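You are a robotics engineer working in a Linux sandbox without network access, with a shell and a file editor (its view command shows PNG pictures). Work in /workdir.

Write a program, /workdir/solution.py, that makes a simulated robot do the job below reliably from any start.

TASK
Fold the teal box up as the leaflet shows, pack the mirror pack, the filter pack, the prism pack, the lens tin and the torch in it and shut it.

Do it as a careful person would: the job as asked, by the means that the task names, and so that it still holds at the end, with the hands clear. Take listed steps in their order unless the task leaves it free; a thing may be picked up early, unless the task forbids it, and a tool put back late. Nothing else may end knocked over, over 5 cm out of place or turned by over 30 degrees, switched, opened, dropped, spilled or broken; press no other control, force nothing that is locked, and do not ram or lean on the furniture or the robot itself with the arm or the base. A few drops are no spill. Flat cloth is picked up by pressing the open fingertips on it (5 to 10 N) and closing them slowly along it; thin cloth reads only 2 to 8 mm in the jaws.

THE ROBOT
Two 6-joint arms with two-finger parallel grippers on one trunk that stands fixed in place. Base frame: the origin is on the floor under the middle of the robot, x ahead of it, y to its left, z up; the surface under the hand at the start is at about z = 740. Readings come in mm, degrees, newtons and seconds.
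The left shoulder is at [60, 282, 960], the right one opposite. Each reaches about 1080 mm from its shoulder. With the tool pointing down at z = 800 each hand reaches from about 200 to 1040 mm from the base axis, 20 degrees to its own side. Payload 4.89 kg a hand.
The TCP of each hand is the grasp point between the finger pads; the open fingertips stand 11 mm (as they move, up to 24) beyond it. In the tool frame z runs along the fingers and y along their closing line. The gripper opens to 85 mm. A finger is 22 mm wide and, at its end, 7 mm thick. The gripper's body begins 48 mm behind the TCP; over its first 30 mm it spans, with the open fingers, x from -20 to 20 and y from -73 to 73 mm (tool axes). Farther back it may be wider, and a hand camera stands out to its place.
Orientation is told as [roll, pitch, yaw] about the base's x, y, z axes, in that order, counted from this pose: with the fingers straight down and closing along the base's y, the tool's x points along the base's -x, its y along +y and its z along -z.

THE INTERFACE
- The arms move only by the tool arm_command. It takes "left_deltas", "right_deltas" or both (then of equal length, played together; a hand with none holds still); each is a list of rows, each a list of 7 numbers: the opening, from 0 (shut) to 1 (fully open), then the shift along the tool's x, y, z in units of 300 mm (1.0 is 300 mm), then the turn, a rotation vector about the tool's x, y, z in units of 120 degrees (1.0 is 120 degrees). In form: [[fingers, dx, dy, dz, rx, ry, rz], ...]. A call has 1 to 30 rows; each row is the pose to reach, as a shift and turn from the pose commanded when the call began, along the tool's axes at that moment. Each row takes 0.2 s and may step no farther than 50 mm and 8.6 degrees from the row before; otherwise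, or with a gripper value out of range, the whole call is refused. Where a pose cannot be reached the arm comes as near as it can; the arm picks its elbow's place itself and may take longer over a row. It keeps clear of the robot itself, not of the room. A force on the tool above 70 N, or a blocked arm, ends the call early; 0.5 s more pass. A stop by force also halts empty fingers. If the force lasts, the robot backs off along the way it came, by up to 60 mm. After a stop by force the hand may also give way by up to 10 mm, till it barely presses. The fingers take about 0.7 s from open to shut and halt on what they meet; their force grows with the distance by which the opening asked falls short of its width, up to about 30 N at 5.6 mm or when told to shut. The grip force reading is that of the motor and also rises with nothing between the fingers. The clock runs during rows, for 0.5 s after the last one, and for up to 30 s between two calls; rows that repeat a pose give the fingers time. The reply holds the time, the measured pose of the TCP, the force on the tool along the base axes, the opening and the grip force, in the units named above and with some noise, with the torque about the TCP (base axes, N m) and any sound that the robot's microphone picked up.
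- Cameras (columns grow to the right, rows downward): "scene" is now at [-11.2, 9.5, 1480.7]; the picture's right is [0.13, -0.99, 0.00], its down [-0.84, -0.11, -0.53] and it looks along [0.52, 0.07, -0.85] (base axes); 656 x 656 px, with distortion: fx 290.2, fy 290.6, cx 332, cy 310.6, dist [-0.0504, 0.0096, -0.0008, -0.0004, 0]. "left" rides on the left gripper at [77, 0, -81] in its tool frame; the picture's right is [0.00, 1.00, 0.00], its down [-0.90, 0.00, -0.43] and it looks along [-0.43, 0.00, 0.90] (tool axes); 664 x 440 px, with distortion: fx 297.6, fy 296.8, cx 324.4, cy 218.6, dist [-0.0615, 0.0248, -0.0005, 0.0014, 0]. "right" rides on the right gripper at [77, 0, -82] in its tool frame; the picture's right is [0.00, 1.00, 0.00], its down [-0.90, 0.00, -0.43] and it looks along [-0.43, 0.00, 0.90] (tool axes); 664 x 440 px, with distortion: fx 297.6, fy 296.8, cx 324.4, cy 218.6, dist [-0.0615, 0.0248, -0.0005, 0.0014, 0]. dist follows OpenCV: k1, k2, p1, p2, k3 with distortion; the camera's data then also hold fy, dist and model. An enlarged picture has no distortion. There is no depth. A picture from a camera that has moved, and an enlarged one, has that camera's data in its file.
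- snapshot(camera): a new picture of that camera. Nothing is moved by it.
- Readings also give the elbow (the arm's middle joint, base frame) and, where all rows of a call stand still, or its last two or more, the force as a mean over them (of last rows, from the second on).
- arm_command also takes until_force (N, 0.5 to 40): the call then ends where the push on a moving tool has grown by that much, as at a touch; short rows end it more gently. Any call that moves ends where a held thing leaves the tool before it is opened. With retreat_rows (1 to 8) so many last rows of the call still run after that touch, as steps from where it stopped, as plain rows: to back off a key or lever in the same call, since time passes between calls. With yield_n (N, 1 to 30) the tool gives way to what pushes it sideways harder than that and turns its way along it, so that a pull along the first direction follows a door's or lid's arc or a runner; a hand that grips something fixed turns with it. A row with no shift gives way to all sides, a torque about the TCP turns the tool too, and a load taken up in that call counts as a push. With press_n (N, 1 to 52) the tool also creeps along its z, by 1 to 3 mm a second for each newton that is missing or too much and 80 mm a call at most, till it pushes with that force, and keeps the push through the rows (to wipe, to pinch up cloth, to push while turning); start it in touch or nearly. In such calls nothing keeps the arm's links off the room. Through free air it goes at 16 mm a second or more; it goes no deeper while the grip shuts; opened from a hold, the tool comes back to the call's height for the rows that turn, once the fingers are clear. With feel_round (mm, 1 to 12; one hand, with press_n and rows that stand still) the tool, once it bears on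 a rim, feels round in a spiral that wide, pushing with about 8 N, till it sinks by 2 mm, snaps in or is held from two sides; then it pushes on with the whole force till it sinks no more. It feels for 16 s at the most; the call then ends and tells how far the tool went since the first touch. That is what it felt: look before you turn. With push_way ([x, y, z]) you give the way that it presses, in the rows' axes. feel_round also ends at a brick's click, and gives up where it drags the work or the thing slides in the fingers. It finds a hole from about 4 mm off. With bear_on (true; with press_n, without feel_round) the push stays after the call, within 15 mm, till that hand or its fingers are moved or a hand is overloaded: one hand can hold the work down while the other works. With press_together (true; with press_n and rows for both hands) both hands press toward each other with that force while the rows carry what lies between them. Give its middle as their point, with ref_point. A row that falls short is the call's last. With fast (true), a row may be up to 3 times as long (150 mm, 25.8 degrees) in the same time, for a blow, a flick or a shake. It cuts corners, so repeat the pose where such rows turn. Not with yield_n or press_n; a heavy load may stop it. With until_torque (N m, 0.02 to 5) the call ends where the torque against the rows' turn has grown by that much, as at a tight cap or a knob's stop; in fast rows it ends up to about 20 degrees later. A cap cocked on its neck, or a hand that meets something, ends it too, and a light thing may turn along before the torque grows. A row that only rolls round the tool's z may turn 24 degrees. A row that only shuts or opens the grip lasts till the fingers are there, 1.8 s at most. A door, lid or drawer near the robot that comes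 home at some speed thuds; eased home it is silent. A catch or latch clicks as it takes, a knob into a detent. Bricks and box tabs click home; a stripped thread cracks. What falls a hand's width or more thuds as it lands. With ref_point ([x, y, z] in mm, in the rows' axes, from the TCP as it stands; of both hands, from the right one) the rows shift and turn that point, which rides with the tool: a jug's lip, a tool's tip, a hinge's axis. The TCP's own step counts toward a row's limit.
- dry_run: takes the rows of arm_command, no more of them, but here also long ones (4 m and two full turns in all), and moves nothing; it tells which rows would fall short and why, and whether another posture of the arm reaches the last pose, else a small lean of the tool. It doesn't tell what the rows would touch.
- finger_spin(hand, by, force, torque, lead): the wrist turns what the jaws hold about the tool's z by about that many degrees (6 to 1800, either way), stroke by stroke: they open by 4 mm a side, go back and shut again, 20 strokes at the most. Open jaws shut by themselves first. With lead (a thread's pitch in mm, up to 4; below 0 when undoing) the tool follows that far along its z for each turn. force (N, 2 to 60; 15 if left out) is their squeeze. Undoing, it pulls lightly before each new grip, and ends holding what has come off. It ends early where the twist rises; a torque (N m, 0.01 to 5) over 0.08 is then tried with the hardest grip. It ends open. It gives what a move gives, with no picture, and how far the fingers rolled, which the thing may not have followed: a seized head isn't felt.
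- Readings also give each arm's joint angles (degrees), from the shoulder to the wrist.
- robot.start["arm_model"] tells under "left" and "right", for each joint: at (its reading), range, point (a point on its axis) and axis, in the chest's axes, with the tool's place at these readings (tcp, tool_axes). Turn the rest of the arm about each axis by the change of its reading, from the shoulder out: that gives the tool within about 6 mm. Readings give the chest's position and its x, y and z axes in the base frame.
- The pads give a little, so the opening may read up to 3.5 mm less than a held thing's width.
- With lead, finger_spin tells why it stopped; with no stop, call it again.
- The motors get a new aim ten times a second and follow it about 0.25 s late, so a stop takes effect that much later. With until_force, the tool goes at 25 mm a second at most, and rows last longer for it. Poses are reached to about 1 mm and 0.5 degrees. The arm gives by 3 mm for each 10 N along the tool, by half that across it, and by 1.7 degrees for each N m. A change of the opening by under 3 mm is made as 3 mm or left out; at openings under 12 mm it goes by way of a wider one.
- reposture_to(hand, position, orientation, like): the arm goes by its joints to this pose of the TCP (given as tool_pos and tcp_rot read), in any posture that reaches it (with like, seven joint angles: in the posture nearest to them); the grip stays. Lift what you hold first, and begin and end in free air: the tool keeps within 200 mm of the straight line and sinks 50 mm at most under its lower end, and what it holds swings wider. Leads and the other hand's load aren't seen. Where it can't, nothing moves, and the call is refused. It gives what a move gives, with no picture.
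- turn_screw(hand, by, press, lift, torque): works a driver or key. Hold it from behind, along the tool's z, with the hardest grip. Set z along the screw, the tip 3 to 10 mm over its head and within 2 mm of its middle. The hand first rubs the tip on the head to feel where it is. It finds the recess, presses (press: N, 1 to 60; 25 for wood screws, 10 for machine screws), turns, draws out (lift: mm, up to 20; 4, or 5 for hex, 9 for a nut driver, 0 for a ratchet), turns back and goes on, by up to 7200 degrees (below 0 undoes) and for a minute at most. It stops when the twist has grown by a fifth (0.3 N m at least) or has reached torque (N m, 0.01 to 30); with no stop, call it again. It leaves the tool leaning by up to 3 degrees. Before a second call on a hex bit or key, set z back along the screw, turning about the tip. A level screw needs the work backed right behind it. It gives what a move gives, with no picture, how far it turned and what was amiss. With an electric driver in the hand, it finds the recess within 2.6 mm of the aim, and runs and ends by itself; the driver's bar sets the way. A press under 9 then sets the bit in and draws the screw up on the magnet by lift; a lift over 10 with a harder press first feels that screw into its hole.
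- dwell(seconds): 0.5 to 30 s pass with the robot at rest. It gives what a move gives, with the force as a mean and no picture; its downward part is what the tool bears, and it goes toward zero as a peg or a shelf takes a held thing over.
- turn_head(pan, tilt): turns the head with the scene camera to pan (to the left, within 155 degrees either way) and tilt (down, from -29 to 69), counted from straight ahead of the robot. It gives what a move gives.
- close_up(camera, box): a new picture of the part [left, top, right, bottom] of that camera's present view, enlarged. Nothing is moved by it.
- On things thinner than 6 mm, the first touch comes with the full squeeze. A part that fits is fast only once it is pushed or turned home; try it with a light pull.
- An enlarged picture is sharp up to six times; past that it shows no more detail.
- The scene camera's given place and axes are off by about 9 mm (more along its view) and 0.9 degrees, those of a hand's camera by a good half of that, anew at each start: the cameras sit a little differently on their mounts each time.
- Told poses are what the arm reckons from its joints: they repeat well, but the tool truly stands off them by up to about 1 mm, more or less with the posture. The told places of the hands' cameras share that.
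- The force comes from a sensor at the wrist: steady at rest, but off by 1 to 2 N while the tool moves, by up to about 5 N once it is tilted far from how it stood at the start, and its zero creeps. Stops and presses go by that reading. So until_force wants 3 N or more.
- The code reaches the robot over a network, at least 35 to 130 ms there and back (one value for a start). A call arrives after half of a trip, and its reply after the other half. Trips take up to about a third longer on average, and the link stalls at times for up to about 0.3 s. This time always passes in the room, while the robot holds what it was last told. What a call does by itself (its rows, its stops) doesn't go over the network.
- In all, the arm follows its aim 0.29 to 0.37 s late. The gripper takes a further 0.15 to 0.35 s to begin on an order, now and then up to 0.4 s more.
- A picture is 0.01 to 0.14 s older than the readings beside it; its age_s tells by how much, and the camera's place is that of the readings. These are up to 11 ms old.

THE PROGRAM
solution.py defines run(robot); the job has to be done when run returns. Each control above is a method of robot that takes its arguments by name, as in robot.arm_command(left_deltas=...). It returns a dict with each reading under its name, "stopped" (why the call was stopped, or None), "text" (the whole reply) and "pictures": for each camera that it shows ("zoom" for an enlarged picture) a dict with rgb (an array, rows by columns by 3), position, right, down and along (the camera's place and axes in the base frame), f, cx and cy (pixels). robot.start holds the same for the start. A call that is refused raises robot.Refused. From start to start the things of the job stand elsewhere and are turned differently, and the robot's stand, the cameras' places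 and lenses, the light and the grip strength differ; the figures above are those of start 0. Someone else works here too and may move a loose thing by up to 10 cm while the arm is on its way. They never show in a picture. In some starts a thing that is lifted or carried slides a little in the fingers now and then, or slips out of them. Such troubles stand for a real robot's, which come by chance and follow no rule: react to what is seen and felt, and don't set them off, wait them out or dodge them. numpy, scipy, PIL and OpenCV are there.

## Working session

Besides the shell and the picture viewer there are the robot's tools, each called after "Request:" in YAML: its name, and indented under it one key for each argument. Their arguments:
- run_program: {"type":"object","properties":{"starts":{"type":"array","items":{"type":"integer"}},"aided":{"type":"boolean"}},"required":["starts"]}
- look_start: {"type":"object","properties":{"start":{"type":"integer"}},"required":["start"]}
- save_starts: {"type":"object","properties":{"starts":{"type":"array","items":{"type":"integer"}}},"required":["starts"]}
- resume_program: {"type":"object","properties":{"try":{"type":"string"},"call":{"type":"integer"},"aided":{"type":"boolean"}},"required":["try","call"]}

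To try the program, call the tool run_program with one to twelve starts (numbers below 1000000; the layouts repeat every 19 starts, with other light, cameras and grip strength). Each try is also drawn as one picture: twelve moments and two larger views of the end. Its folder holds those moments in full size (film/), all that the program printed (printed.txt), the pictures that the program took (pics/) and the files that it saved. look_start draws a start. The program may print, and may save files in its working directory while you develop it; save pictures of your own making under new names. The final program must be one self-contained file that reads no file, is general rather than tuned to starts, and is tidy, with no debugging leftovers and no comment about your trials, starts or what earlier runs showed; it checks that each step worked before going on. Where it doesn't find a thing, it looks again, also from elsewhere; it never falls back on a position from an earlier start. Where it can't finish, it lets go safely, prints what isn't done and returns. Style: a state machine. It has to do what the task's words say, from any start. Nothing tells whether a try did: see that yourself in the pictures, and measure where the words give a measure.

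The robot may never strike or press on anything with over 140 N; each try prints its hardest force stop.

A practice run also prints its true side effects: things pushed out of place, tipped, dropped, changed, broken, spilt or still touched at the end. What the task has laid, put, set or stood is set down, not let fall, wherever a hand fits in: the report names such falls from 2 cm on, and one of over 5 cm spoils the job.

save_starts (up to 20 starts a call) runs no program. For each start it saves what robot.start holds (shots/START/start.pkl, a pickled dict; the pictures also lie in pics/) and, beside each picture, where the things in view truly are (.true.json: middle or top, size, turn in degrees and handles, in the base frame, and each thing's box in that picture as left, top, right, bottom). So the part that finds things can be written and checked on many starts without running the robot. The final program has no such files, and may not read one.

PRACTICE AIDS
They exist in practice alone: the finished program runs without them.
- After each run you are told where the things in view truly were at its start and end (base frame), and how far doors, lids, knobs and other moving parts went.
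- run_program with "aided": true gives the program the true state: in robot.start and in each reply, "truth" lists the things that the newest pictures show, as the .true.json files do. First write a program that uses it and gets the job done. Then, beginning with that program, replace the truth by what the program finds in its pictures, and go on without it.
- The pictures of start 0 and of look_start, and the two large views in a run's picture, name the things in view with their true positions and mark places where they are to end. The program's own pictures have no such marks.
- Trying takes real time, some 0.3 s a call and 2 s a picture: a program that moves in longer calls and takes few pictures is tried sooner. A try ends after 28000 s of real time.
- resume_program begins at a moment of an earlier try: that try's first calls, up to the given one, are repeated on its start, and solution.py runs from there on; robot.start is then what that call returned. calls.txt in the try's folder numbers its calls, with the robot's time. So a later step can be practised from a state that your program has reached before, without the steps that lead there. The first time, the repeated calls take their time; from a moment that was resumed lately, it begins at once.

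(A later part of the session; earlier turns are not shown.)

```bash
cd /workdir; ls; ls dev dev/final; cat dev/final/00_head.py dev/final/10_model.py dev/final/20_vision.py
```

```text
__pycache__
dev
pics
runs
shots
solution.py
start0
dev:
e1.py
e10.py
e11.py
e12.py
e13.py
e14.py
e15.py
e16.py
e17.py
e18.py
e19.py
e2.py
e20.py
e3.py
e4.py
e5.py
e6.py
e7.py
e8.py
e9.py
final
ik.py
lib0.py
lib1.py
lib2.py
log.sh
mk.sh
mont.py
rect.py
tail.py
truth.py
vis.py

dev/final:
00_head.py
10_model.py
20_vision.py
"""Fold the teal mailer box as its leaflet shows, pack the five goods in it and shut it.

Lengths are in mm, angles in degrees and forces in N.  The box frame has its origin on the
table under the middle of the box's floor: u points to the lid, v to the left and w up.
A hand's pose is that of the end of its shut fingertips.
"""
import itertools
from collections import Counter, namedtuple

import cv2
import numpy as np
from scipy.optimize import least_squares
from scipy.spatial.transform import Rotation

TABLE = 740.0
HANDS = ("left", "right")
SIGN = {"left": 1, "right": -1}
OTHER = {"left": "right", "right": "left"}
X, Y, Z = np.eye(3)


# ---------------------------------------------------------------------------- geometry

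def vec(*numbers):
    return np.array(numbers, float)


def unit(v):
    return v / np.linalg.norm(v)


def cos_sin(angle):
    return np.cos(np.radians(angle)), np.sin(np.radians(angle))


def wrap(angle, period=360.0):
    return (angle + period / 2) % period - period / 2


def turn(axis, angle):
    """The rotation by an angle about a unit axis."""
    c, s = cos_sin(angle)
    x, y, z = axis
    return c * np.eye(3) + s * np.array([[0, -z, y], [z, 0, -x], [-y, x, 0]]) + (1 - c) * np.outer(axis, axis)


def rotation_vector(matrix):
    return np.degrees(Rotation.from_matrix(matrix).as_rotvec())


def rotation(vector):
    return Rotation.from_rotvec(np.radians(vector)).as_matrix()


def axes_from(x, z):
    """Tool axes with the fingers along z and the camera's side as near to x as can be."""
    z = unit(z)
    x = unit(x - z * (x @ z))
    return np.column_stack([x, np.cross(z, x), z])


# ---------------------------------------------------------------------------- the box

CARD = 2.8
HALF_LENGTH, HALF_WIDTH = 91.5, 86.5
WALL = 48.1
EAR_HINGE = 88.0
LID_HINGE = HALF_LENGTH + WALL
LID_LENGTH = 172.9
FLAP_HINGE = LID_HINGE + LID_LENGTH
WING_HINGE = 82.0
FRONT_EDGE, FLAP_EDGE = 197.5, 353.0

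# A panel of the flat blank: the panel it hangs on, the way from the crease to the free edge,
# its outline (ending on the crease) and the outline's edges that are creases, not cuts.
Panel = namedtuple("Panel", "parent out outline creases")


def blank_panels():
    def across(half):
        return half + [(u, -v) for u, v in reversed(half)]

    panels = {
        "floor": Panel(None, None, across([(-HALF_LENGTH, HALF_WIDTH), (HALF_LENGTH, HALF_WIDTH)]), (0, 1, 2)),
        "front wall": Panel("floor", -X, across([(-HALF_LENGTH, 88), (-139.3, 88)]), (1,)),
        "wall top": Panel("front wall", -X, across([(-139.3, 84), (-146.3, 84)]), (1,)),
        "inner wall": Panel("wall top", -X, across([(-146.3, 83), (-194.5, 79)]), ()),
        "back wall": Panel("floor", X, across([(HALF_LENGTH, 88), (LID_HINGE, 88)]), (1,)),
        "lid": Panel("back wall", X, across([(LID_HINGE, WING_HINGE), (FLAP_HINGE, WING_HINGE)]), (0, 1, 2)),
        "flap": Panel("lid", X, across([(FLAP_HINGE, 79), (FLAP_EDGE, 67)]), ()),
    }
    side = [(-EAR_HINGE, HALF_WIDTH), (-EAR_HINGE, 134.8), (EAR_HINGE, 134.8), (EAR_HINGE, HALF_WIDTH)]
    ear = [(EAR_HINGE, 89.5), (146, 89.5), (146, 124), (128, 134), (EAR_HINGE, 134)]
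    wing = [(146, WING_HINGE), (157, 101), (174, 115), (194, 122), (293, 122), (307, WING_HINGE)]
    for name, s in SIGN.items():
        panels[f"{name} side"] = Panel("floor", s * Y, [(u, s * v) for u, v in side], (0, 2))
        panels[f"{name} wing"] = Panel("lid", s * Y, [(u, s * v) for u, v in wing], ())
        for end, e in (("front", -1), ("back", 1)):
            panels[f"{name} {end} ear"] = Panel(f"{name} side", e * X, [(e * u, s * v) for u, v in ear], ())
    return panels


PANELS = blank_panels()
HINGES = [name for name in PANELS if name != "floor"]
PLACE = ["x", "y", "heading"]


def hangs_on(name, hinge):
    return name is not None and (name == hinge or hangs_on(PANELS[name].parent, hinge))


def contains(outline, points):
    """Which of the points lie in a convex outline."""
    corners = np.array(outline)
    edges = np.roll(corners, -1, 0) - corners
    side = edges[:, 0] * (points[:, 1, None] - corners[:, 1]) - edges[:, 1] * (points[:, 0, None] - corners[:, 0])
    return (side >= 0).all(1) | (side <= 0).all(1)


def sample_panels(spacing=7.0):
    """Points along all outlines: their panel, place, tangent and outward way, and whether they are on a cut."""
    rows = []
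    for index, panel in enumerate(PANELS.values()):
        corners = np.array([(u, v, 0.0) for u, v in panel.outline])
        for k, (a, b) in enumerate(zip(corners, np.roll(corners, -1, 0))):
            tangent = unit(b - a)
            outward = np.cross(tangent, Z)
            outward *= np.sign(outward @ (a - corners.mean(0)))
            count = max(1, int(np.linalg.norm(b - a) / spacing))
            cut = k not in panel.creases and k < len(corners) - 1
            rows += [(index, a + (b - a) * (i + 0.5) / count, tangent, outward, cut) for i in range(count)]
    return [np.array(column) for column in zip(*rows)]


EDGE_PANEL, EDGE_POINT, EDGE_TANGENT, EDGE_OUTWARD, EDGE_CUT = sample_panels()


class Box(dict):
    """The box's place on the table and the angle of each crease, from flat."""

    def changed(self, values):
        return Box({**self, **values})

    @property
    def origin(self):
        return vec(self["x"], self["y"], TABLE)

    @property
    def axes(self):
        return turn(Z, self["heading"])

    def to_base(self, points):
        return np.asarray(points, float) @ self.axes.T + self.origin

    def to_box(self, points):
        return (np.asarray(points, float) - self.origin) @ self.axes

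    def frames(self):
        """For each panel, the rotation and shift that take its flat middle plane to the base frame."""
        frames = {}
        for name, panel in PANELS.items():
            if panel.parent is None:
                frames[name] = self.axes, self.origin + Z * CARD / 2
                continue
            axes, shift = frames[panel.parent]
            fold = turn(vec(panel.out[1], -panel.out[0], 0), self[name])
            crease = vec(*panel.outline[0], 0)
            frames[name] = axes @ fold, shift + axes @ (crease - fold @ crease)
        return tuple(np.array(part) for part in zip(*frames.values()))

    def outline_points(self):
        axes, shifts = self.frames()
        return each_times(axes[EDGE_PANEL], EDGE_POINT) + shifts[EDGE_PANEL]


def each_times(matrices, vectors):
    return np.einsum("nij,nj->ni", matrices, vectors)


# ---------------------------------------------------------------------------- seeing the box

class View:
    """A picture with its camera; mount is the correction (shift, turn) of the camera's told pose."""

    def __init__(self, camera, picture, mount=np.zeros(6)):
        self.camera, self.picture = camera, picture
        self.rgb = np.asarray(picture["rgb"], np.float32)
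        red, green, blue = cv2.split(cv2.GaussianBlur(self.rgb, (0, 0), 0.8))
        light = red + green + blue + 15
        self.green = 2 * green - red - blue
        self.teal = (((np.minimum(green, blue) - red) / light > 0.075) & (self.green / light > 0.09)
                     & (blue > 0.72 * green))
        self.wood = (red - blue) / light > 0.11
        self.set_mount(mount)

    def set_mount(self, mount):
        told = np.column_stack([self.picture[key] for key in ("right", "down", "along")])
        self.axes = told @ rotation(mount[3:])
        self.position = self.picture["position"] + told @ mount[:3]

    def project(self, points):
        lens = self.picture
        local = (points - self.position) @ self.axes
        x, y = (np.clip(local[..., k] / np.maximum(local[..., 2], 1.0), -1.8, 1.8) for k in (0, 1))
        k1, k2, p1, p2, k3 = lens.get("dist", np.zeros(5))
        r2 = x * x + y * y
        gain = 1 + r2 * (k1 + r2 * (k2 + r2 * k3))
        x, y = (x * gain + 2 * p1 * x * y + p2 * (r2 + 2 * x * x),
                y * gain + 2 * p2 * x * y + p1 * (r2 + 2 * y * y))
        return np.stack([lens["f"] * x + lens["cx"], lens.get("fy", lens["f"]) * y + lens["cy"]], -1)

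    def shows(self, pixels, margin=4):
        size = np.array(self.rgb.shape[1::-1])
        return ((pixels > margin) & (pixels < size - 1 - margin)).all(-1)


def sample(image, pixels):
    """An image's values at pixels of any shape; zero outside it."""
    grid = pixels.reshape(-1, pixels.shape[-2], 2).astype(np.float32)
    values = cv2.remap(np.asarray(image, np.float32), grid, None, cv2.INTER_LINEAR)
    return values.reshape(pixels.shape[:-1] + image.shape[2:])


def search_place(view, box, reach, swing):
    """The place, within a reach and swing of the box's, at which its shape covers most teal and least table."""
    evidence = cv2.GaussianBlur(view.teal.astype(np.float32) - view.wood, (0, 0), 1.0)
    shape = box.to_box(box.outline_points())
    middles = np.array([shape[EDGE_PANEL == k].mean(0) for k in range(len(PANELS))])[EDGE_PANEL]
    shape = (shape + 0.15 * (middles - shape))[::6]
    step, turn_step = max(reach / 16, 8.0), 6.0
    while step > 1:
        offsets = np.arange(-reach, reach + 0.1, step)
        shifts = box.origin + np.array([(x, y, 0) for x in offsets for y in offsets])
        headings = box["heading"] + np.arange(-swing, swing + 0.1, turn_step)
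        scores = np.array([sample(evidence, view.project(shifts[:, None] + shape @ turn(Z, h).T)).mean(1)
                           for h in headings])
        best = np.argwhere(scores >= scores.max() - 0.002)
        i, j = best[len(best) // 2]
        box = box.changed({"x": shifts[j, 0], "y": shifts[j, 1], "heading": wrap(headings[i])})
        reach, swing, step, turn_step = 1.5 * step, 1.5 * turn_step, step / 2, turn_step / 2
    return box, scores.max()


def meets_card(frames, eye, points, own, before):
    """Which rays from the eye through the points meet another panel, up to this far beyond the point."""
    rays = points - eye
    limit = 1 + before / np.linalg.norm(rays, axis=1)
    met = np.zeros(len(points), bool)
    for index, (panel, axes, shift) in enumerate(zip(PANELS.values(), *frames)):
        start, ways = (eye - shift) @ axes, rays @ axes
        reach = -start[2] / np.where(np.abs(ways[:, 2]) < 1e-6, 1e-6, ways[:, 2])
        met |= (own != index) & (reach > 0) & (reach < limit) & contains(panel.outline, start + ways * reach[:, None])
    return met


Edges = namedtuple("Edges", "panel flat pixel normal")


def expected_edges(view, box, hinge="floor"):
    """Where the view should show the teal end, on the panels that hang on a hinge."""
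    frames = box.frames()
    chosen = np.array([hangs_on(name, hinge) for name in PANELS])[EDGE_PANEL]
    panel, cut = EDGE_PANEL[chosen], EDGE_CUT[chosen]
    axes = frames[0][panel]
    middle = each_times(axes, EDGE_POINT[chosen]) + frames[1][panel]
    tangent, outward = each_times(axes, EDGE_TANGENT[chosen]), each_times(axes, EDGE_OUTWARD[chosen])
    to_eye = view.position - middle
    face = np.sign((axes[:, :, 2] * to_eye).sum(1))[:, None] * CARD / 2
    point = middle + axes[:, :, 2] * face
    pixel = view.project(point)
    along = view.project(point + tangent) - pixel
    length = np.linalg.norm(along, axis=1)
    normal = along[:, ::-1] * (1, -1) / (length[:, None] + 1e-9)
    rim_in_view = (outward * to_eye).sum(1) > 0
    beyond = point + 2.5 * outward - 2 * axes[:, :, 2] * face * rim_in_view[:, None]
    normal *= np.sign((normal * (view.project(beyond) - pixel)).sum(1))[:, None]
    rim = (normal * (view.project(middle - axes[:, :, 2] * face) - pixel)).sum(1)
    keep = (view.shows(pixel) & (length > 0.25) & ~meets_card(frames, view.position, point, panel, -2.0)
            & (cut & (rim > 1.0) | ~meets_card(frames, view.position, beyond, panel, 1000.0))
            & (cut | ~rim_in_view))
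    return Edges(panel[keep], (EDGE_POINT[chosen] + Z * face)[keep], pixel[keep], normal[keep])


def find_edges(view, edges, reach):
    """For each expected edge, how far along its normal the teal ends, and how clearly (0 to 1)."""
    if not len(edges.pixel):
        return np.zeros(0), np.zeros(0)
    steps = np.arange(-reach - 2, reach + 2.1, 0.5)
    lines = edges.pixel[:, None] + edges.normal[:, None] * steps[:, None]
    tangent = edges.normal[:, None, ::-1] * (1, -1)
    profile = np.mean([sample(view.green, lines + k * tangent) for k in (-1.5, 0, 1.5)], 0)
    drop = profile[:, :-4] - profile[:, 4:]
    inside = sample(view.teal, lines[:, :-8])
    clarity = np.clip(2.5 * drop[:, 2:-2] / (np.abs(profile[:, :-8]) + 15), 0, None) * inside
    peak = (drop[:, 2:-2] >= drop[:, 1:-3]) & (drop[:, 2:-2] > drop[:, 3:-1])
    offsets = steps[4:-4]
    merit = peak * np.minimum(clarity, 1) * (1 - 0.4 * (offsets / reach) ** 2)
    rows, best = np.arange(len(lines)), merit.argmax(1)
    before, at, after = (drop[rows, best + 2 + k] for k in (-1, 0, 1))
    fine = np.clip(0.25 * (after - before) / np.maximum(2 * at - before - after, 1e-3), -0.25, 0.25)
    return offsets[best] + fine, np.clip((merit[rows, best] - 0.2) / 0.5, 0, 1)


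def agreement(views, box, hinge="floor", reach=2.0):
    """How clearly each expected edge of what hangs on a hinge is there."""
    return np.concatenate([find_edges(view, expected_edges(view, box, hinge), reach)[1] for view in views])


def scan_hinges(views, box, ranges):
    """The angles, out of these ranges for a chain of creases, whose edges are best found."""
    def merit(candidate):
        return (agreement(views, candidate, next(iter(ranges)), 3.0) - 0.4).sum()

    candidates = [box.changed(dict(zip(ranges, angles))) for angles in itertools.product(*ranges.values())]
    return max([box] + candidates, key=merit)


def fit(views, box, hinges=(), mounts=None, reaches=(8, 5, 3, 2)):
    """Fit the box's place and these creases to the edges in the views; given mounts are fitted too, in place."""
    names = PLACE + list(hinges)
    cameras = sorted({view.camera for view in views}) if mounts is not None else []
    first = np.array([box[name] for name in names] + [0.0] * 6 * len(cameras))
    spread = np.array([100.0] * 3 + [8.0] * len(hinges) + ([6.0] * 3 + [0.6] * 3) * len(cameras))
    values = np.concatenate([first[:len(names)]] + [mounts[camera] for camera in cameras])

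    def apply(values):
        for camera, mount in zip(cameras, values[len(names):].reshape(-1, 6)):
            mounts[camera] = mount
        for view in views if cameras else ():
            view.set_mount(mounts[view.camera])
        return box.changed(dict(zip(names, values)))

    def positions(values, found):
        axes, shifts = apply(values).frames()
        return np.concatenate([
            (view.project(each_times(axes[edges.panel], edges.flat) + shifts[edges.panel]) * edges.normal).sum(1)
            for view, edges in zip(views, found)])

    for reach in reaches:
        found = [expected_edges(view, apply(values)) for view in views]
        offset, clarity = (np.concatenate(part) for part in
                           zip(*(find_edges(view, edges, reach) for view, edges in zip(views, found))))
        now = positions(values, found)
        slopes = np.column_stack([(positions(values + 0.05 * e, found) - now) / 0.05 for e in np.eye(len(values))])
        step = np.zeros(len(values))
        for scale in (reach, reach / 2, reach / 4, reach / 4):
            weight = clarity / (1 + ((offset - slopes @ step) / scale) ** 2)
            step = np.linalg.solve((slopes.T * weight) @ slopes + np.diag(spread ** -2.0),
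                                   (slopes.T * weight) @ offset + (first - values) / spread ** 2)
        values = values + step
    return apply(values)
```

```bash
cd /workdir; cat dev/lib0.py dev/ik.py dev/lib1.py dev/lib2.py
```

```text
import numpy as np, time
from scipy.spatial.transform import Rotation as Rot
from PIL import Image
LOG=open('log.txt','w')
def print(*a): LOG.write(' '.join(str(x) for x in a)+'\n'); LOG.flush()
np.set_printoptions(precision=1,suppress=True,linewidth=200)
R0=np.diag([-1.,1.,-1.])
def rz(d): return Rot.from_euler('z',d,degrees=True).as_matrix()
def ry(d): return Rot.from_euler('y',d,degrees=True).as_matrix()
def rx(d): return Rot.from_euler('x',d,degrees=True).as_matrix()
def from_rpy(r): return Rot.from_euler('xyz',r,degrees=True).as_matrix()@R0
def to_rpy(R): return Rot.from_matrix(R@R0.T).as_euler('xyz',degrees=True)
def V(*a): return np.array(a,float)
def proj(c,P):
    P=np.asarray(P,float); v=P-np.array(c['position'])
    z=v@np.array(c['along']); x=v@np.array(c['right'])/z; y=v@np.array(c['down'])/z
    if 'dist' in c:
        k1,k2,p1,p2,k3=c['dist']; r2=x*x+y*y; g=1+k1*r2+k2*r2*r2+k3*r2**3
        x,y=x*g+2*p1*x*y+p2*(r2+2*x*x), y*g+p1*(r2+2*y*y)+2*p2*x*y
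    return np.stack([c['f']*x+c['cx'],c.get('fy',c['f'])*y+c['cy']],-1)
TIP=24.
class Abort(Exception): pass
class Bot:
    """poses are those of the shut fingertips' end (TCP + 24 along z)"""
    def __init__(s,robot):
        s.r=robot; s.last=robot.start; s.p={}; s.R={}; s.g={}; s.truth={}; s.n=0
        s.scene=None
        for h in ('left','right'):
            s.sync(h); s.g[h]=min(1,s.last[h+'_opening']/85) if s.last[h+'_opening']>1 else 0
        s.note(robot.start)
    def note(s,r):
        if 'left_tool_pos' in r: s.last=r
        for t in r.get('truth') or []: s.truth[t['name']]=t
        return r
    def meas(s,h):
        R=from_rpy(s.last[h+'_tcp_rot']); return V(*s.last[h+'_tool_pos'])+R[:,2]*TIP,R
    def sync(s,h): s.p[h],s.R[h]=s.meas(h)
    def force(s,h): return V(*s.last[h+'_wrist_force'])
    def go(s,step=40,turn=8,hold=0,check=True,**kw):
        ways={h:kw.pop(h) for h in ('left','right') if h in kw}
        ways={h:(w if isinstance(w,list) else [w]) for h,w in ways.items()}
        n=max(len(w) for w in ways.values())
        cur={h:(s.p[h],s.R[h],s.g[h]) for h in ways}; rows={h:[] for h in ways}
        for i in range(n):
            nxt={}; k=1
            for h,w in ways.items():
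                t=list(w[min(i,len(w)-1)])+[None,None]
                p,R,g=[cur[h][j] if t[j] is None else t[j] for j in range(3)]
                nxt[h]=(np.asarray(p,float),R,g)
                a=np.degrees(Rot.from_matrix(cur[h][1].T@R).magnitude())
                d=np.linalg.norm(p-cur[h][0])
                k=max(k,int(np.ceil(d/step-1e-6)),int(np.ceil(a/turn-1e-6)))
            for h in ways:
                rv=Rot.from_matrix(cur[h][1].T@nxt[h][1]).as_rotvec()
                for j in range(1,k+1):
                    f=j/k
                    rows[h].append((cur[h][0]+(nxt[h][0]-cur[h][0])*f,cur[h][1]@Rot.from_rotvec(rv*f).as_matrix(),nxt[h][2]))
            cur=nxt
        for h in ways: rows[h]+=[rows[h][-1]]*hold
        N=len(next(iter(rows.values()))); i=0
        while i<N:
            j=min(N,i+(20 if turn else 30)); args=dict(kw)
            for h in ways:
                p0=s.p[h]-s.R[h][:,2]*TIP; R=s.R[h]
                args[h+'_deltas']=[[float(g),*map(float,R.T@(p-Q[:,2]*TIP-p0)/300),*map(float,np.degrees(Rot.from_matrix(R.T@Q).as_rotvec())/120)] for p,Q,g in rows[h][i:j]]
            r=s.note(s.r.arm_command(**args)); s.n+=1
            for h in ways: s.p[h],s.R[h],s.g[h]=rows[h][j-1]
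            if r['stopped']:
                print('  STOP',r['stopped'][:110])
                for h in ways: s.sync(h)
                return r
            for h in ways:
                e=np.linalg.norm(s.meas(h)[0]-s.p[h])
                if check and (e>7+0.6*np.linalg.norm(s.force(h)) or 'out of reach' in r['text']):
                    print('  SHORT',h,round(e,1),extra(r),r[h+'_joint angles']); raise Abort
            i=j
        x=extra(r)
        if x: print('  TEXT',x)
        return r
    def frame(s,c=None,a=None):
        if c is None:
            t=s.truth['teal box']; c=V(*t['centre'][:2],740); a=t['yaw']+90
            F={x['name'][9:]:x for x in s.last.get('truth',[])}; est=[]
            for n,m,off in (('back wall','front wall',0),('left side','right side',-90)):
                if n in F and m in F: d=V(*F[n]['pivot'])-V(*F[m]['pivot']); est.append(np.degrees(np.arctan2(d[1],d[0]))+off)
            if est: a+=np.clip((np.mean([(e-a+180)%360-180 for e in est])),-0.5,0.5)
        s.c=c; s.a=a; s.B=rz(a)
    def P(s,u,v,w): return s.c+s.B@V(u,v,w)
    def O(s,yaw=0,lean=0,toward=0):
        """tool turned by yaw in the box frame, its body leaning by lean toward the box-frame heading toward"""
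        return s.B@rz(toward)@ry(lean)@rz(-toward)@rz(yaw)@R0
    def ang(s,*names):
        d={t['name'][9:]:t['now'] for t in s.last.get('truth',[]) if 'now' in t}
        return ' '.join(f'{n}={d.get(n)}' for n in names)
    def show(s,tag='',*names):
        o=f'{tag} t={s.last["t"]:.1f} '+s.ang(*names)
        for h in ('left','right'):
            o+=f' | {h[0]} '+fm(s.B.T@(s.meas(h)[0]-s.c))+' F '+fm(s.B.T@s.force(h))+(f' g{s.last[h+"_opening"]}' if s.g[h] or s.last[h+"_opening"] else '')
        print(o)
    def angles(s,r):
        b=[t for t in r.get('truth',[]) if t['name']=='teal box']
        return ', '.join(f"{t['name'][9:]} {t['now']:.0f}" for t in sorted(r.get('truth',[]),key=lambda t:t['name']) if 'now' in t)+(f" | box {b[0]['centre']} {b[0]['yaw']} tilt {b[0]['tilt']}" if b else '')
    def look(s,tag,at=(0,0,20),half=160):
        if s.scene is None:
            s.scene=s.r.start['pictures']['scene'] if 'scene' in s.r.start.get('pictures',{}) else s.r.snapshot(camera='scene')['pictures']['scene']
        P=s.P(*at); q=proj(s.scene,P); d=half*s.scene['f']/((P-s.scene['position'])@s.scene['along'])
        r=s.note(s.r.close_up(camera='scene',box=[int(q[0]-d),int(q[1]-d),int(q[0]+d),int(q[1]+d)]))
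        Image.fromarray(r['pictures']['zoom']['rgb']).save(f'v_{tag}.png')
        print('LOOK',tag,s.angles(r))
    def snap(s,cam,tag):
        r=s.note(s.r.snapshot(camera=cam)); Image.fromarray(r['pictures'][cam]['rgb']).save(f'v_{tag}.png')
        print('SNAP',tag,s.angles(r)); return r['pictures'][cam]
KEYS=('t:','left_','right_','chest','head pan','left joints allow','right joints allow')
def extra(r): return ' / '.join(l for l in r['text'].split('\n') if l.strip() and not l.startswith(KEYS))
def fm(v): return ','.join(f'{x:.1f}' for x in v)
def cs(a): return np.cos(np.radians(a)),np.sin(np.radians(a))
def now(b,n): return b.truth['teal box '+n]['now']
OTHER={'left':'right','right':'left'}
def servo(b,h,f0,want,axes=(1,1,1),n=4,c=0.33,tol=2.0,lim=14):
    """shift the command until the force on the tool (less f0) is want (base axes)"""
    for k in range(n):
        e=(b.force(h)-f0-want)*np.array(axes)
        if np.linalg.norm(e)<tol: break
        d=e*c; d*=min(1,lim/np.linalg.norm(d))
        b.go(step=3,hold=1,**{h:(b.p[h]+d,)})
def hold(b,h,u,v,R,N=40,top=2.8):
    low=11*abs(R[2,0])+6.5*abs(R[2,1])
    b.go(hold=2,**{h:(b.P(u,v,top+low+12),R,0)}); f0=b.force(h)
    b.go(step=4,hold=1,**{h:(b.P(u,v,top+low-N*0.25),)})
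    servo(b,h,f0,V(0,0,N),axes=(0.6,0.6,1),tol=3); b.show('hold')
def up(b,h,d=60):
    for k in range(2):
        z=b.meas(h)[0][2]+d if k==0 else z
        r=b.go(step=15,**{h:(V(b.p[h][0],b.p[h][1],z),)})
        if not r['stopped']: break
def short(o): return 57*(0.995-np.sqrt(1-(o/114-0.101)**2))
def lift(b,h,hinge,out,L,cam,N,name,rise=6.):
    """hinge: (u,v) on the crease; out: unit (u,v) toward the free edge; returns pose maker"""
    H=b.P(hinge[0],hinge[1],0); o=b.B@V(out[0],out[1],0); Z=V(0,0,1); e=np.cross(Z,o)
    x=o*cam; R=np.column_stack([x,np.cross(-Z,x),-Z]); W=92.
    def pose(ar,az,br=None,bz=None):
        if br is None: br,bz=ar,az
        y=e*W+o*(ar-br)+Z*(az-bz); y/=np.linalg.norm(y)
        xx=np.cross(y,Z); xx/=np.linalg.norm(xx); xx*=np.sign(xx@x); y*=np.sign(y@R[:,1])
        Q=np.column_stack([xx,y,np.cross(xx,y)])
        return (H+o*((ar+br)/2+11)+Z*((az+bz)/2)+Q[:,2]*short(85),Q,1)
    b.go(**{h:pose(L+7,15)})
    b.go(step=4,hold=1,**{h:pose(L+5,-0.4,L+12,0.8)}); f0=b.force(h)
    p=N*0.4
    b.go(step=2,hold=1,**{h:pose(L-p,-0.4,L+4,0.8)}); b.show('push',name)
    b.go(step=1,hold=1,**{h:pose(L-p,rise,L+4,0.5)}); b.show('A up',name)
    b.go(step=1,turn=1.5,hold=1,**{h:[pose(L-p,rise,L-p,0.5),pose(L+4,rise,L-p,0.5)]}); b.show('B in',name)
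    b.go(step=1,turn=1.5,hold=1,**{h:[pose(L+4,0.5,L-p,0.5),pose(L-p,0.5)]}); b.show('both',name)
    return pose,p
def unit(v): return v/np.linalg.norm(v)
def frame_of(b,x,z):
    z=unit(b.B@z); x=b.B@x; x=unit(x-z*(x@z)); return np.column_stack([x,np.cross(z,x),z])
def side(b,h,sg,top=134,wait=10):
    S=h+' side'
    pose,p=lift(b,h,(0,86.5*sg),(0,sg),48.3,1,12,S)
    def at(a,r=40):
        c,s=cs(a); return pose(r*c+1.4*s,1.4+r*s-1.4*c)
    b.go(step=4,**{h:[pose((48.3-p)*cs(a)[0],(48.3-p)*cs(a)[1]-5.5) for a in range(10,51,5)]+[pose(12,30)]})
    b.go(step=6,hold=1,**{h:[at(x) for x in list(range(90,top,8))+[top]]}); b.show('over',S,h+' front ear')
    if wait: b.note(b.r.dwell(seconds=wait))
    b.go(step=12,hold=1,**{h:[at(x) for x in range(top,89,-10)]+[pose(15,38),pose(30,42)]}); print('   free',b.ang(S,h+' front ear',h+' back ear'))
    b.go(**{h:pose(30,90)})
def ear(b,h,sg,end,th,psi,wait=0,r=44,s0=18):
    name=h+(' back' if end>0 else ' front')+' ear'
    c,s=cs(th); A=V(0,sg*c,s); n=V(0,-sg*s,c); e=V(end,0,0); O=V(end*88,sg*86.5,1.4)+A*s0
    R=frame_of(b,-n,-A)
    def at(a,r=r): c,s=cs(a); return (b.P(*(O+r*(e*c+n*s))),R,0)
    b.go(**{h:(at(-28)[0]+V(0,0,60),R,0)},hold=1); b.go(**{h:at(-28)})
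    b.go(step=8,hold=1,**{h:[at(a) for a in list(range(-20,psi-18,10))+[psi-18]]}); b.show('ear',name,h+' side')
    if wait: b.note(b.r.dwell(seconds=wait))
    b.go(step=15,hold=1,**{h:[at(a) for a in range(psi-18,50,-15)]+[(at(55)[0]+V(0,0,60),)]}); print('   free',b.ang(name,h+' side'))
def ik(h,tip,R):
    """joint angles of the usual posture, wrist centre and elbow; None if out of reach"""
    sg=1 if h=='left' else -1; z=R[:,2]; W=tip-z*(242+TIP); d=W-V(60,420*sg,960); r=np.hypot(d[0],d[1])
    if r<140: return None
    pan=np.arctan2(d[1],d[0])+sg*np.arcsin(133/r); f=V(np.cos(pan),np.sin(pan),0); n=V(-f[1],f[0],0)
    a=np.cross(z,n); a/=np.linalg.norm(a); w=d-100*a; x,y=w@f,w[2]; D=np.hypot(x,y)
    c=(D*D-425**2-392**2)/(2*425*392)
    q4=np.degrees(np.arccos(np.clip(c,-1,1)))
    q2=np.degrees(np.arctan2(x,y)-np.arctan2(392*np.sin(np.radians(q4)),425+392*np.clip(c,-1,1)))
    A=np.degrees(np.arctan2(a@f,a[2])); q5=(q2+q4+90-A+76)%360-76
    q6=90+sg*np.degrees(np.arcsin(np.clip(z@n,-1,1)))
    q7=np.degrees(np.arctan2(np.cross(a,-R[:,0])@-z,a@-R[:,0]))*sg
    return dict(q=np.array([-sg*np.degrees(pan),q2,q4,q5,q6,q7]),D=D,W=W,r=r)
SG={'left':1,'right':-1}
def wrap(a): return (a+180)%360-180
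def bearing(h,p):
    dx,dy=p[0]-60,p[1]-420*SG[h]
    return np.degrees(np.arctan2(dy,dx)+SG[h]*np.arcsin(min(1,133/np.hypot(dx,dy))))
def yaw_of(R):
    Q=R@R0.T; return np.degrees(np.arctan2(Q[1,0]-Q[0,1],Q[0,0]+Q[1,1]))
def route(b,h,p,R,g,z):
    p0,R0_=b.p[h],b.R[h]; y0=bearing(h,p0)+wrap(yaw_of(R0_)-bearing(h,p0)); y1=bearing(h,p)+wrap(yaw_of(R)-bearing(h,p))
    z0=max(z,p0[2]); z1=max(z,p[2]); a=V(p0[0],p0[1],z0); c=V(p[0],p[1],z1)
    T0=rz(-y0)@R0_; T1=rz(-y1)@R
    Tm=T0@Rot.from_rotvec(Rot.from_matrix(T0.T@T1).as_rotvec()/2).as_matrix()
    return [(a,R0_,None),((a+c)/2,rz((y0+y1)/2)@Tm,g),(c,R,g),(p,R,g)]
def travel(b,z=100,**t):
    return b.go(**{h:route(b,h,*w,740+z) for h,w in t.items()})
def press(b,h,u,v,yaw,lean,toward,N=30):
    R=b.O(yaw,lean,toward); hold(b,h,u,v,R,N)
def flapup(b,h,hinge,out,L,name,top,wait=10,N=12,r=None,cam=1):
    r=r or L-8
    pose,p=lift(b,h,hinge,out,L,cam,N,name)
    def at(a): c,s=cs(a); return pose(r*c+1.4*s,1.4+r*s-1.4*c)
    b.go(step=4,**{h:[pose((L-p)*cs(a)[0],(L-p)*cs(a)[1]-5.5) for a in range(10,51,5)]+[pose(L/4,L*0.62)]})
    b.go(step=6,hold=1,**{h:[at(x) for x in list(range(90,top,8))+[top]]}); b.show('over',name); print(b.angles(b.last))
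    if wait: b.note(b.r.dwell(seconds=wait))
    b.go(step=12,**{h:[at(x) for x in range(top,89,-10)]+[pose(15,L-10),pose(30,L-6),pose(30,90)]}); print('   free',b.angles(b.last))
def carry(b,h,sg,c1,a1,u=40):
    R=b.O(0); travel(b,**{h:(b.P(u,88*sg,80),R,0.5)})
    b.go(**{h:(b.P(u,87*sg,18),)},step=20); b.go(**{h:(None,None,0)},hold=1); b.show('pinch',h+' side')
    c0,a0=b.c.copy(),b.a; n=8
    way=[(c0+(c1-c0)*i/n+rz(a0+(a1-a0)*i/n)@V(u,87*sg,20),rz(a0+(a1-a0)*i/n)@R0) for i in range(n+1)]
    b.go(step=20,turn=5,**{h:way+[(way[-1][0]-V(0,0,2),)]}); b.show('carried',h+' side')
    b.go(**{h:(None,None,0.5)},hold=1); up(b,h,80); b.frame(); print(b.c,b.a,b.angles(b.last))
def earfold(b,h,sg,end,psi,wait=10,r=42,w=15):
    name=h+(' back' if end>0 else ' front')+' ear'
    e=V(end,0,0); n=V(0,-sg,0); O=V(end*88,sg*87.5,w)
    def d(a): c,s=cs(a); return e*c+n*s
    push=d(psi+90); R=frame_of(b,-push,V(0,0,-1)+push*0.09)
    def at(a):
        m=b.B@d(a+90); half=11*abs(R[:,0]@m)+13*abs(R[:,1]@m)+1.4
        return (b.P(*(O+r*d(a)-half*d(a+90))),R,0)
    s=at(-40); travel(b,z=70,**{h:s})
    b.go(step=10,hold=1,**{h:[at(a) for a in list(range(-24,psi,12))+[psi]]}); b.show('ear',name,h+' side')
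    if wait: b.note(b.r.dwell(seconds=wait))
    b.go(step=15,**{h:[at(a) for a in range(psi,60,-15)]+[at(62),(at(62)[0]+V(0,0,55),)]}); print('   free',b.ang(name,h+' side'))
FR=('front wall','wall top','inner wall','left front ear','right front ear','left side','right side')
def st(b,tag,h,names=FR):
    d={t['name'][9:]:t['now'] for t in b.last.get('truth',[]) if 'now' in t}
    print(tag,' '.join(f"{''.join(w[0] for w in n.split())}={d[n]:.0f}" for n in names if n in d),'| tip',fm(b.B.T@(b.meas(h)[0]-b.c)),'F',fm(b.B.T@b.force(h)),'g',b.last[h+'_opening'],b.last[h+'_finger_force'])
def front(b,h):
    L=106.
    pose,p=lift(b,h,(-91.5,0),(-1,0),L,1,9,'front wall')
    def arc(a): c,s=cs(a); return pose((L-p)*c+1.4*s,(L-p)*s-6-a/12)
    for A in ((6,10,14,18,22),(28,34,40,50,60),(70,80,90)):
        b.go(step=6,hold=1,**{h:[arc(a) for a in A]}); st(b,f'arc{A[-1]}',h)
    return pose
def begin(robot,lift=()):
    b=Bot(robot)
    for h in lift:
        b.go(step=15,check=False,**{h:(b.p[h]+V(0,0,30),)}); b.sync(h)
    b.frame(); print(b.c,b.a,b.angles(b.last)); return b
def jaw(b,up_,w,o,v=-10):
    """inner pad face at u=up_, tips at height w, opening o"""
    return (b.P(up_-o/2,v,w-short(o)),b.O(90),o/85)
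LD=('back wall','lid','lid flap','left lid wing','right lid wing','left back ear','right back ear','left side','right side')
def backwall(b,h,lam=40):
    L=260.5
    pose,p=lift(b,h,(91.5,0),(1,0),L,-1,8,'back wall')
    def arc(a): c,s=cs(a); return pose((L-p)*c+1.4*s,(L-p)*s-7-min(a,40)/4)
    for A in ((4,6,9,12,15,20),(25,30,35,40,50,60),(70,80,90)):
        b.go(step=12,hold=1,**{h:[arc(a) for a in A]}); st(b,f'arc{A[-1]}',h,LD)
    def top(a): c,s=cs(a); return pose(-195*s+1.4*c,49.5+195*c+1.4*s)
    b.go(step=15,hold=1,**{h:[top(a) for a in range(0,lam+1,10)]}); st(b,'top',h,LD)
    b.note(b.r.dwell(seconds=10)); b.look('lidtop',(50,0,100),250)
    b.go(step=25,**{h:[top(a) for a in range(lam,-1,-10)]+[pose(60,250),pose(100,250),pose(120,300)]}); st(b,'free',h,LD)
def lidframe(be,la):
    c,s=cs(be); H=V(91.5+48.1*c,0,1.4+48.1*s); c,s=cs(be+la); return H,V(c,0,s),V(-s,0,c)
def wingpose(b,sg,be,la,th,g,back=0,ga=30):
    H,l,m=lidframe(be,la); c,s=cs(th); d=V(0,sg*c,0)+m*s; c,s=cs(ga); a=l*c+d*s
    return (b.P(*(H+l*140+V(0,82*sg,0)+d*24+a*back)),frame_of(b,d,-a),g)
def wing(b,h,top,wait=10):
    sg=SG[h]; be,la=now(b,'back wall'),now(b,'lid')
    travel(b,z=300,**{h:wingpose(b,sg,be,la,0,0.8,70)}); b.go(step=20,**{h:wingpose(b,sg,be,la,0,0.8)}); st(b,'near',h,LD)
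    b.go(hold=1,**{h:(None,None,0)}); st(b,'pinch',h,LD)
    for A in ((20,40,60),(80,100),(115,top)):
        b.go(hold=1,**{h:[wingpose(b,sg,be,la,t,0) for t in A]}); st(b,f'roll{A[-1]}',h,LD)
    b.note(b.r.dwell(seconds=wait)); b.look(h+'wing',(100,0,150),250)
    b.go(**{h:[wingpose(b,sg,be,la,t,0) for t in (110,90,0.6*top)]}); b.go(hold=1,**{h:(None,None,0.35)})
    b.go(**{h:wingpose(b,sg,be,la,0.6*top,0.35,80)}); st(b,'free',h,LD)
def lidpush(b,be,la,s,ea,v=0,gap=0):
    """shut fingertips behind the lid, s from its hinge; ea = elevation of the tool's axis"""
    H,l,m=lidframe(be,la); c,n=cs(be+la-ea)
    off=max(6.5*c,13*c-6.5*n) if n>=0 else 13*c-(173-s)*n
    c,n=cs(ea)
    return (b.P(*(H+l*s-m*(1.4+off+gap)+V(0,v,0))),frame_of(b,V(0,1,0),-V(c,0,n)),0)
def st2(b,tag,names=LD):
    d={t['name'][9:]:t['now'] for t in b.last.get('truth',[]) if 'now' in t}
    print(tag,' '.join(f"{''.join(w[0] for w in n.split())}={d[n]:.0f}" for n in names if n in d),*[f"| {h[0]} {fm(b.B.T@(b.meas(h)[0]-b.c))} F {fm(b.B.T@b.force(h))}" for h in ('left','right')])
def flappose(b,be,la,th,g,back=0,ga=40,v=25,cam=1):
    H,l,m=lidframe(be,la); c,s=cs(th); d=l*c+m*s; c,s=cs(ga); a=d*c+V(0,s,0)
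    return (b.P(*(H+l*172.9+V(0,v,0)+d*(14+11*s)+a*back)),frame_of(b,V(0,cam,0),-a),g)
def wingpose(b,sg,be,la,th,g,back=0,ga=40,s0=125,cam=1):
    """ga: tool's angle from the wing's direction toward the lid's top"""
    H,l,m=lidframe(be,la); c,s=cs(th); d=V(0,sg*c,0)+m*s; c,s=cs(ga); a=d*c+l*s
    return (b.P(*(H+l*s0+V(0,82*sg,0)+d*(14+11*s)+a*back)),frame_of(b,d*cam,-a),g)
def lidlift(b,h,top=62,wait=10):
    L=213.4
    pose,p=lift(b,h,(139.6,0),(1,0),L,-1,8,'lid')
    def arc(e): c,s=cs(e); return pose((L-p)*c+1.4*s,(L-p)*s-6-max(0,e-25)*0.5)
    for A in ((3,6,9,12,16,20),(25,30,35,40),(46,52,58,top)):
        b.go(step=15,hold=1,**{h:[arc(a) for a in A]}); st(b,f'arc{A[-1]}',h,LD)
    b.note(b.r.dwell(seconds=wait))
    def off(e): c,s=cs(e); return pose(L*c+1.4*s,L*s-22)
    b.go(step=25,**{h:[off(a) for a in (55,45,35,25)]+[pose(L+12,75),pose(L+12,150)]}); st(b,'free',h,LD)
def vblock(b,sg,be,la,th,phi=0,s=120,ga=35,depth=25,back=0):
    H,l,m=lidframe(be,la); y=V(0,sg,0); c,n=cs(th); Bv,Bm=82+depth*c+1.4*n,depth*n-1.4*c
    c,n=cs(ga); o=(depth+1.4)/n; e=y*c+m*n; z0=-y*n+m*c
    cp,sp=cs(phi); z=z0*cp-l*sp; x=l*cp+z0*sp
    A=H+l*s+y*(Bv-o*c)-m*1.4
    return (b.P(*(A+e*o/2-z0*(9*abs(sp))+z*(short(o)-back))),frame_of(b,x,z),o/85)
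def vflap(b,be,la,th,phi=35,v=-30,ga=35,depth=20,back=0):
    H,l,m=lidframe(be,la); y=V(0,-1,0); c,n=cs(th); Bl,Bm=172.9+depth*c+1.4*n,depth*n-1.4*c
    c,n=cs(ga); o=(depth+1.4)/n; e=l*c+m*n; z0=-l*n+m*c
    cp,sp=cs(phi); z=z0*cp-y*sp; x=y*cp+z0*sp
    A=H+V(0,v,0)+l*(Bl-o*c)-m*1.4
    return (b.P(*(A+e*o/2-z0*(9*abs(sp))+z*(short(o)-back))),frame_of(b,x,z),o/85)
```

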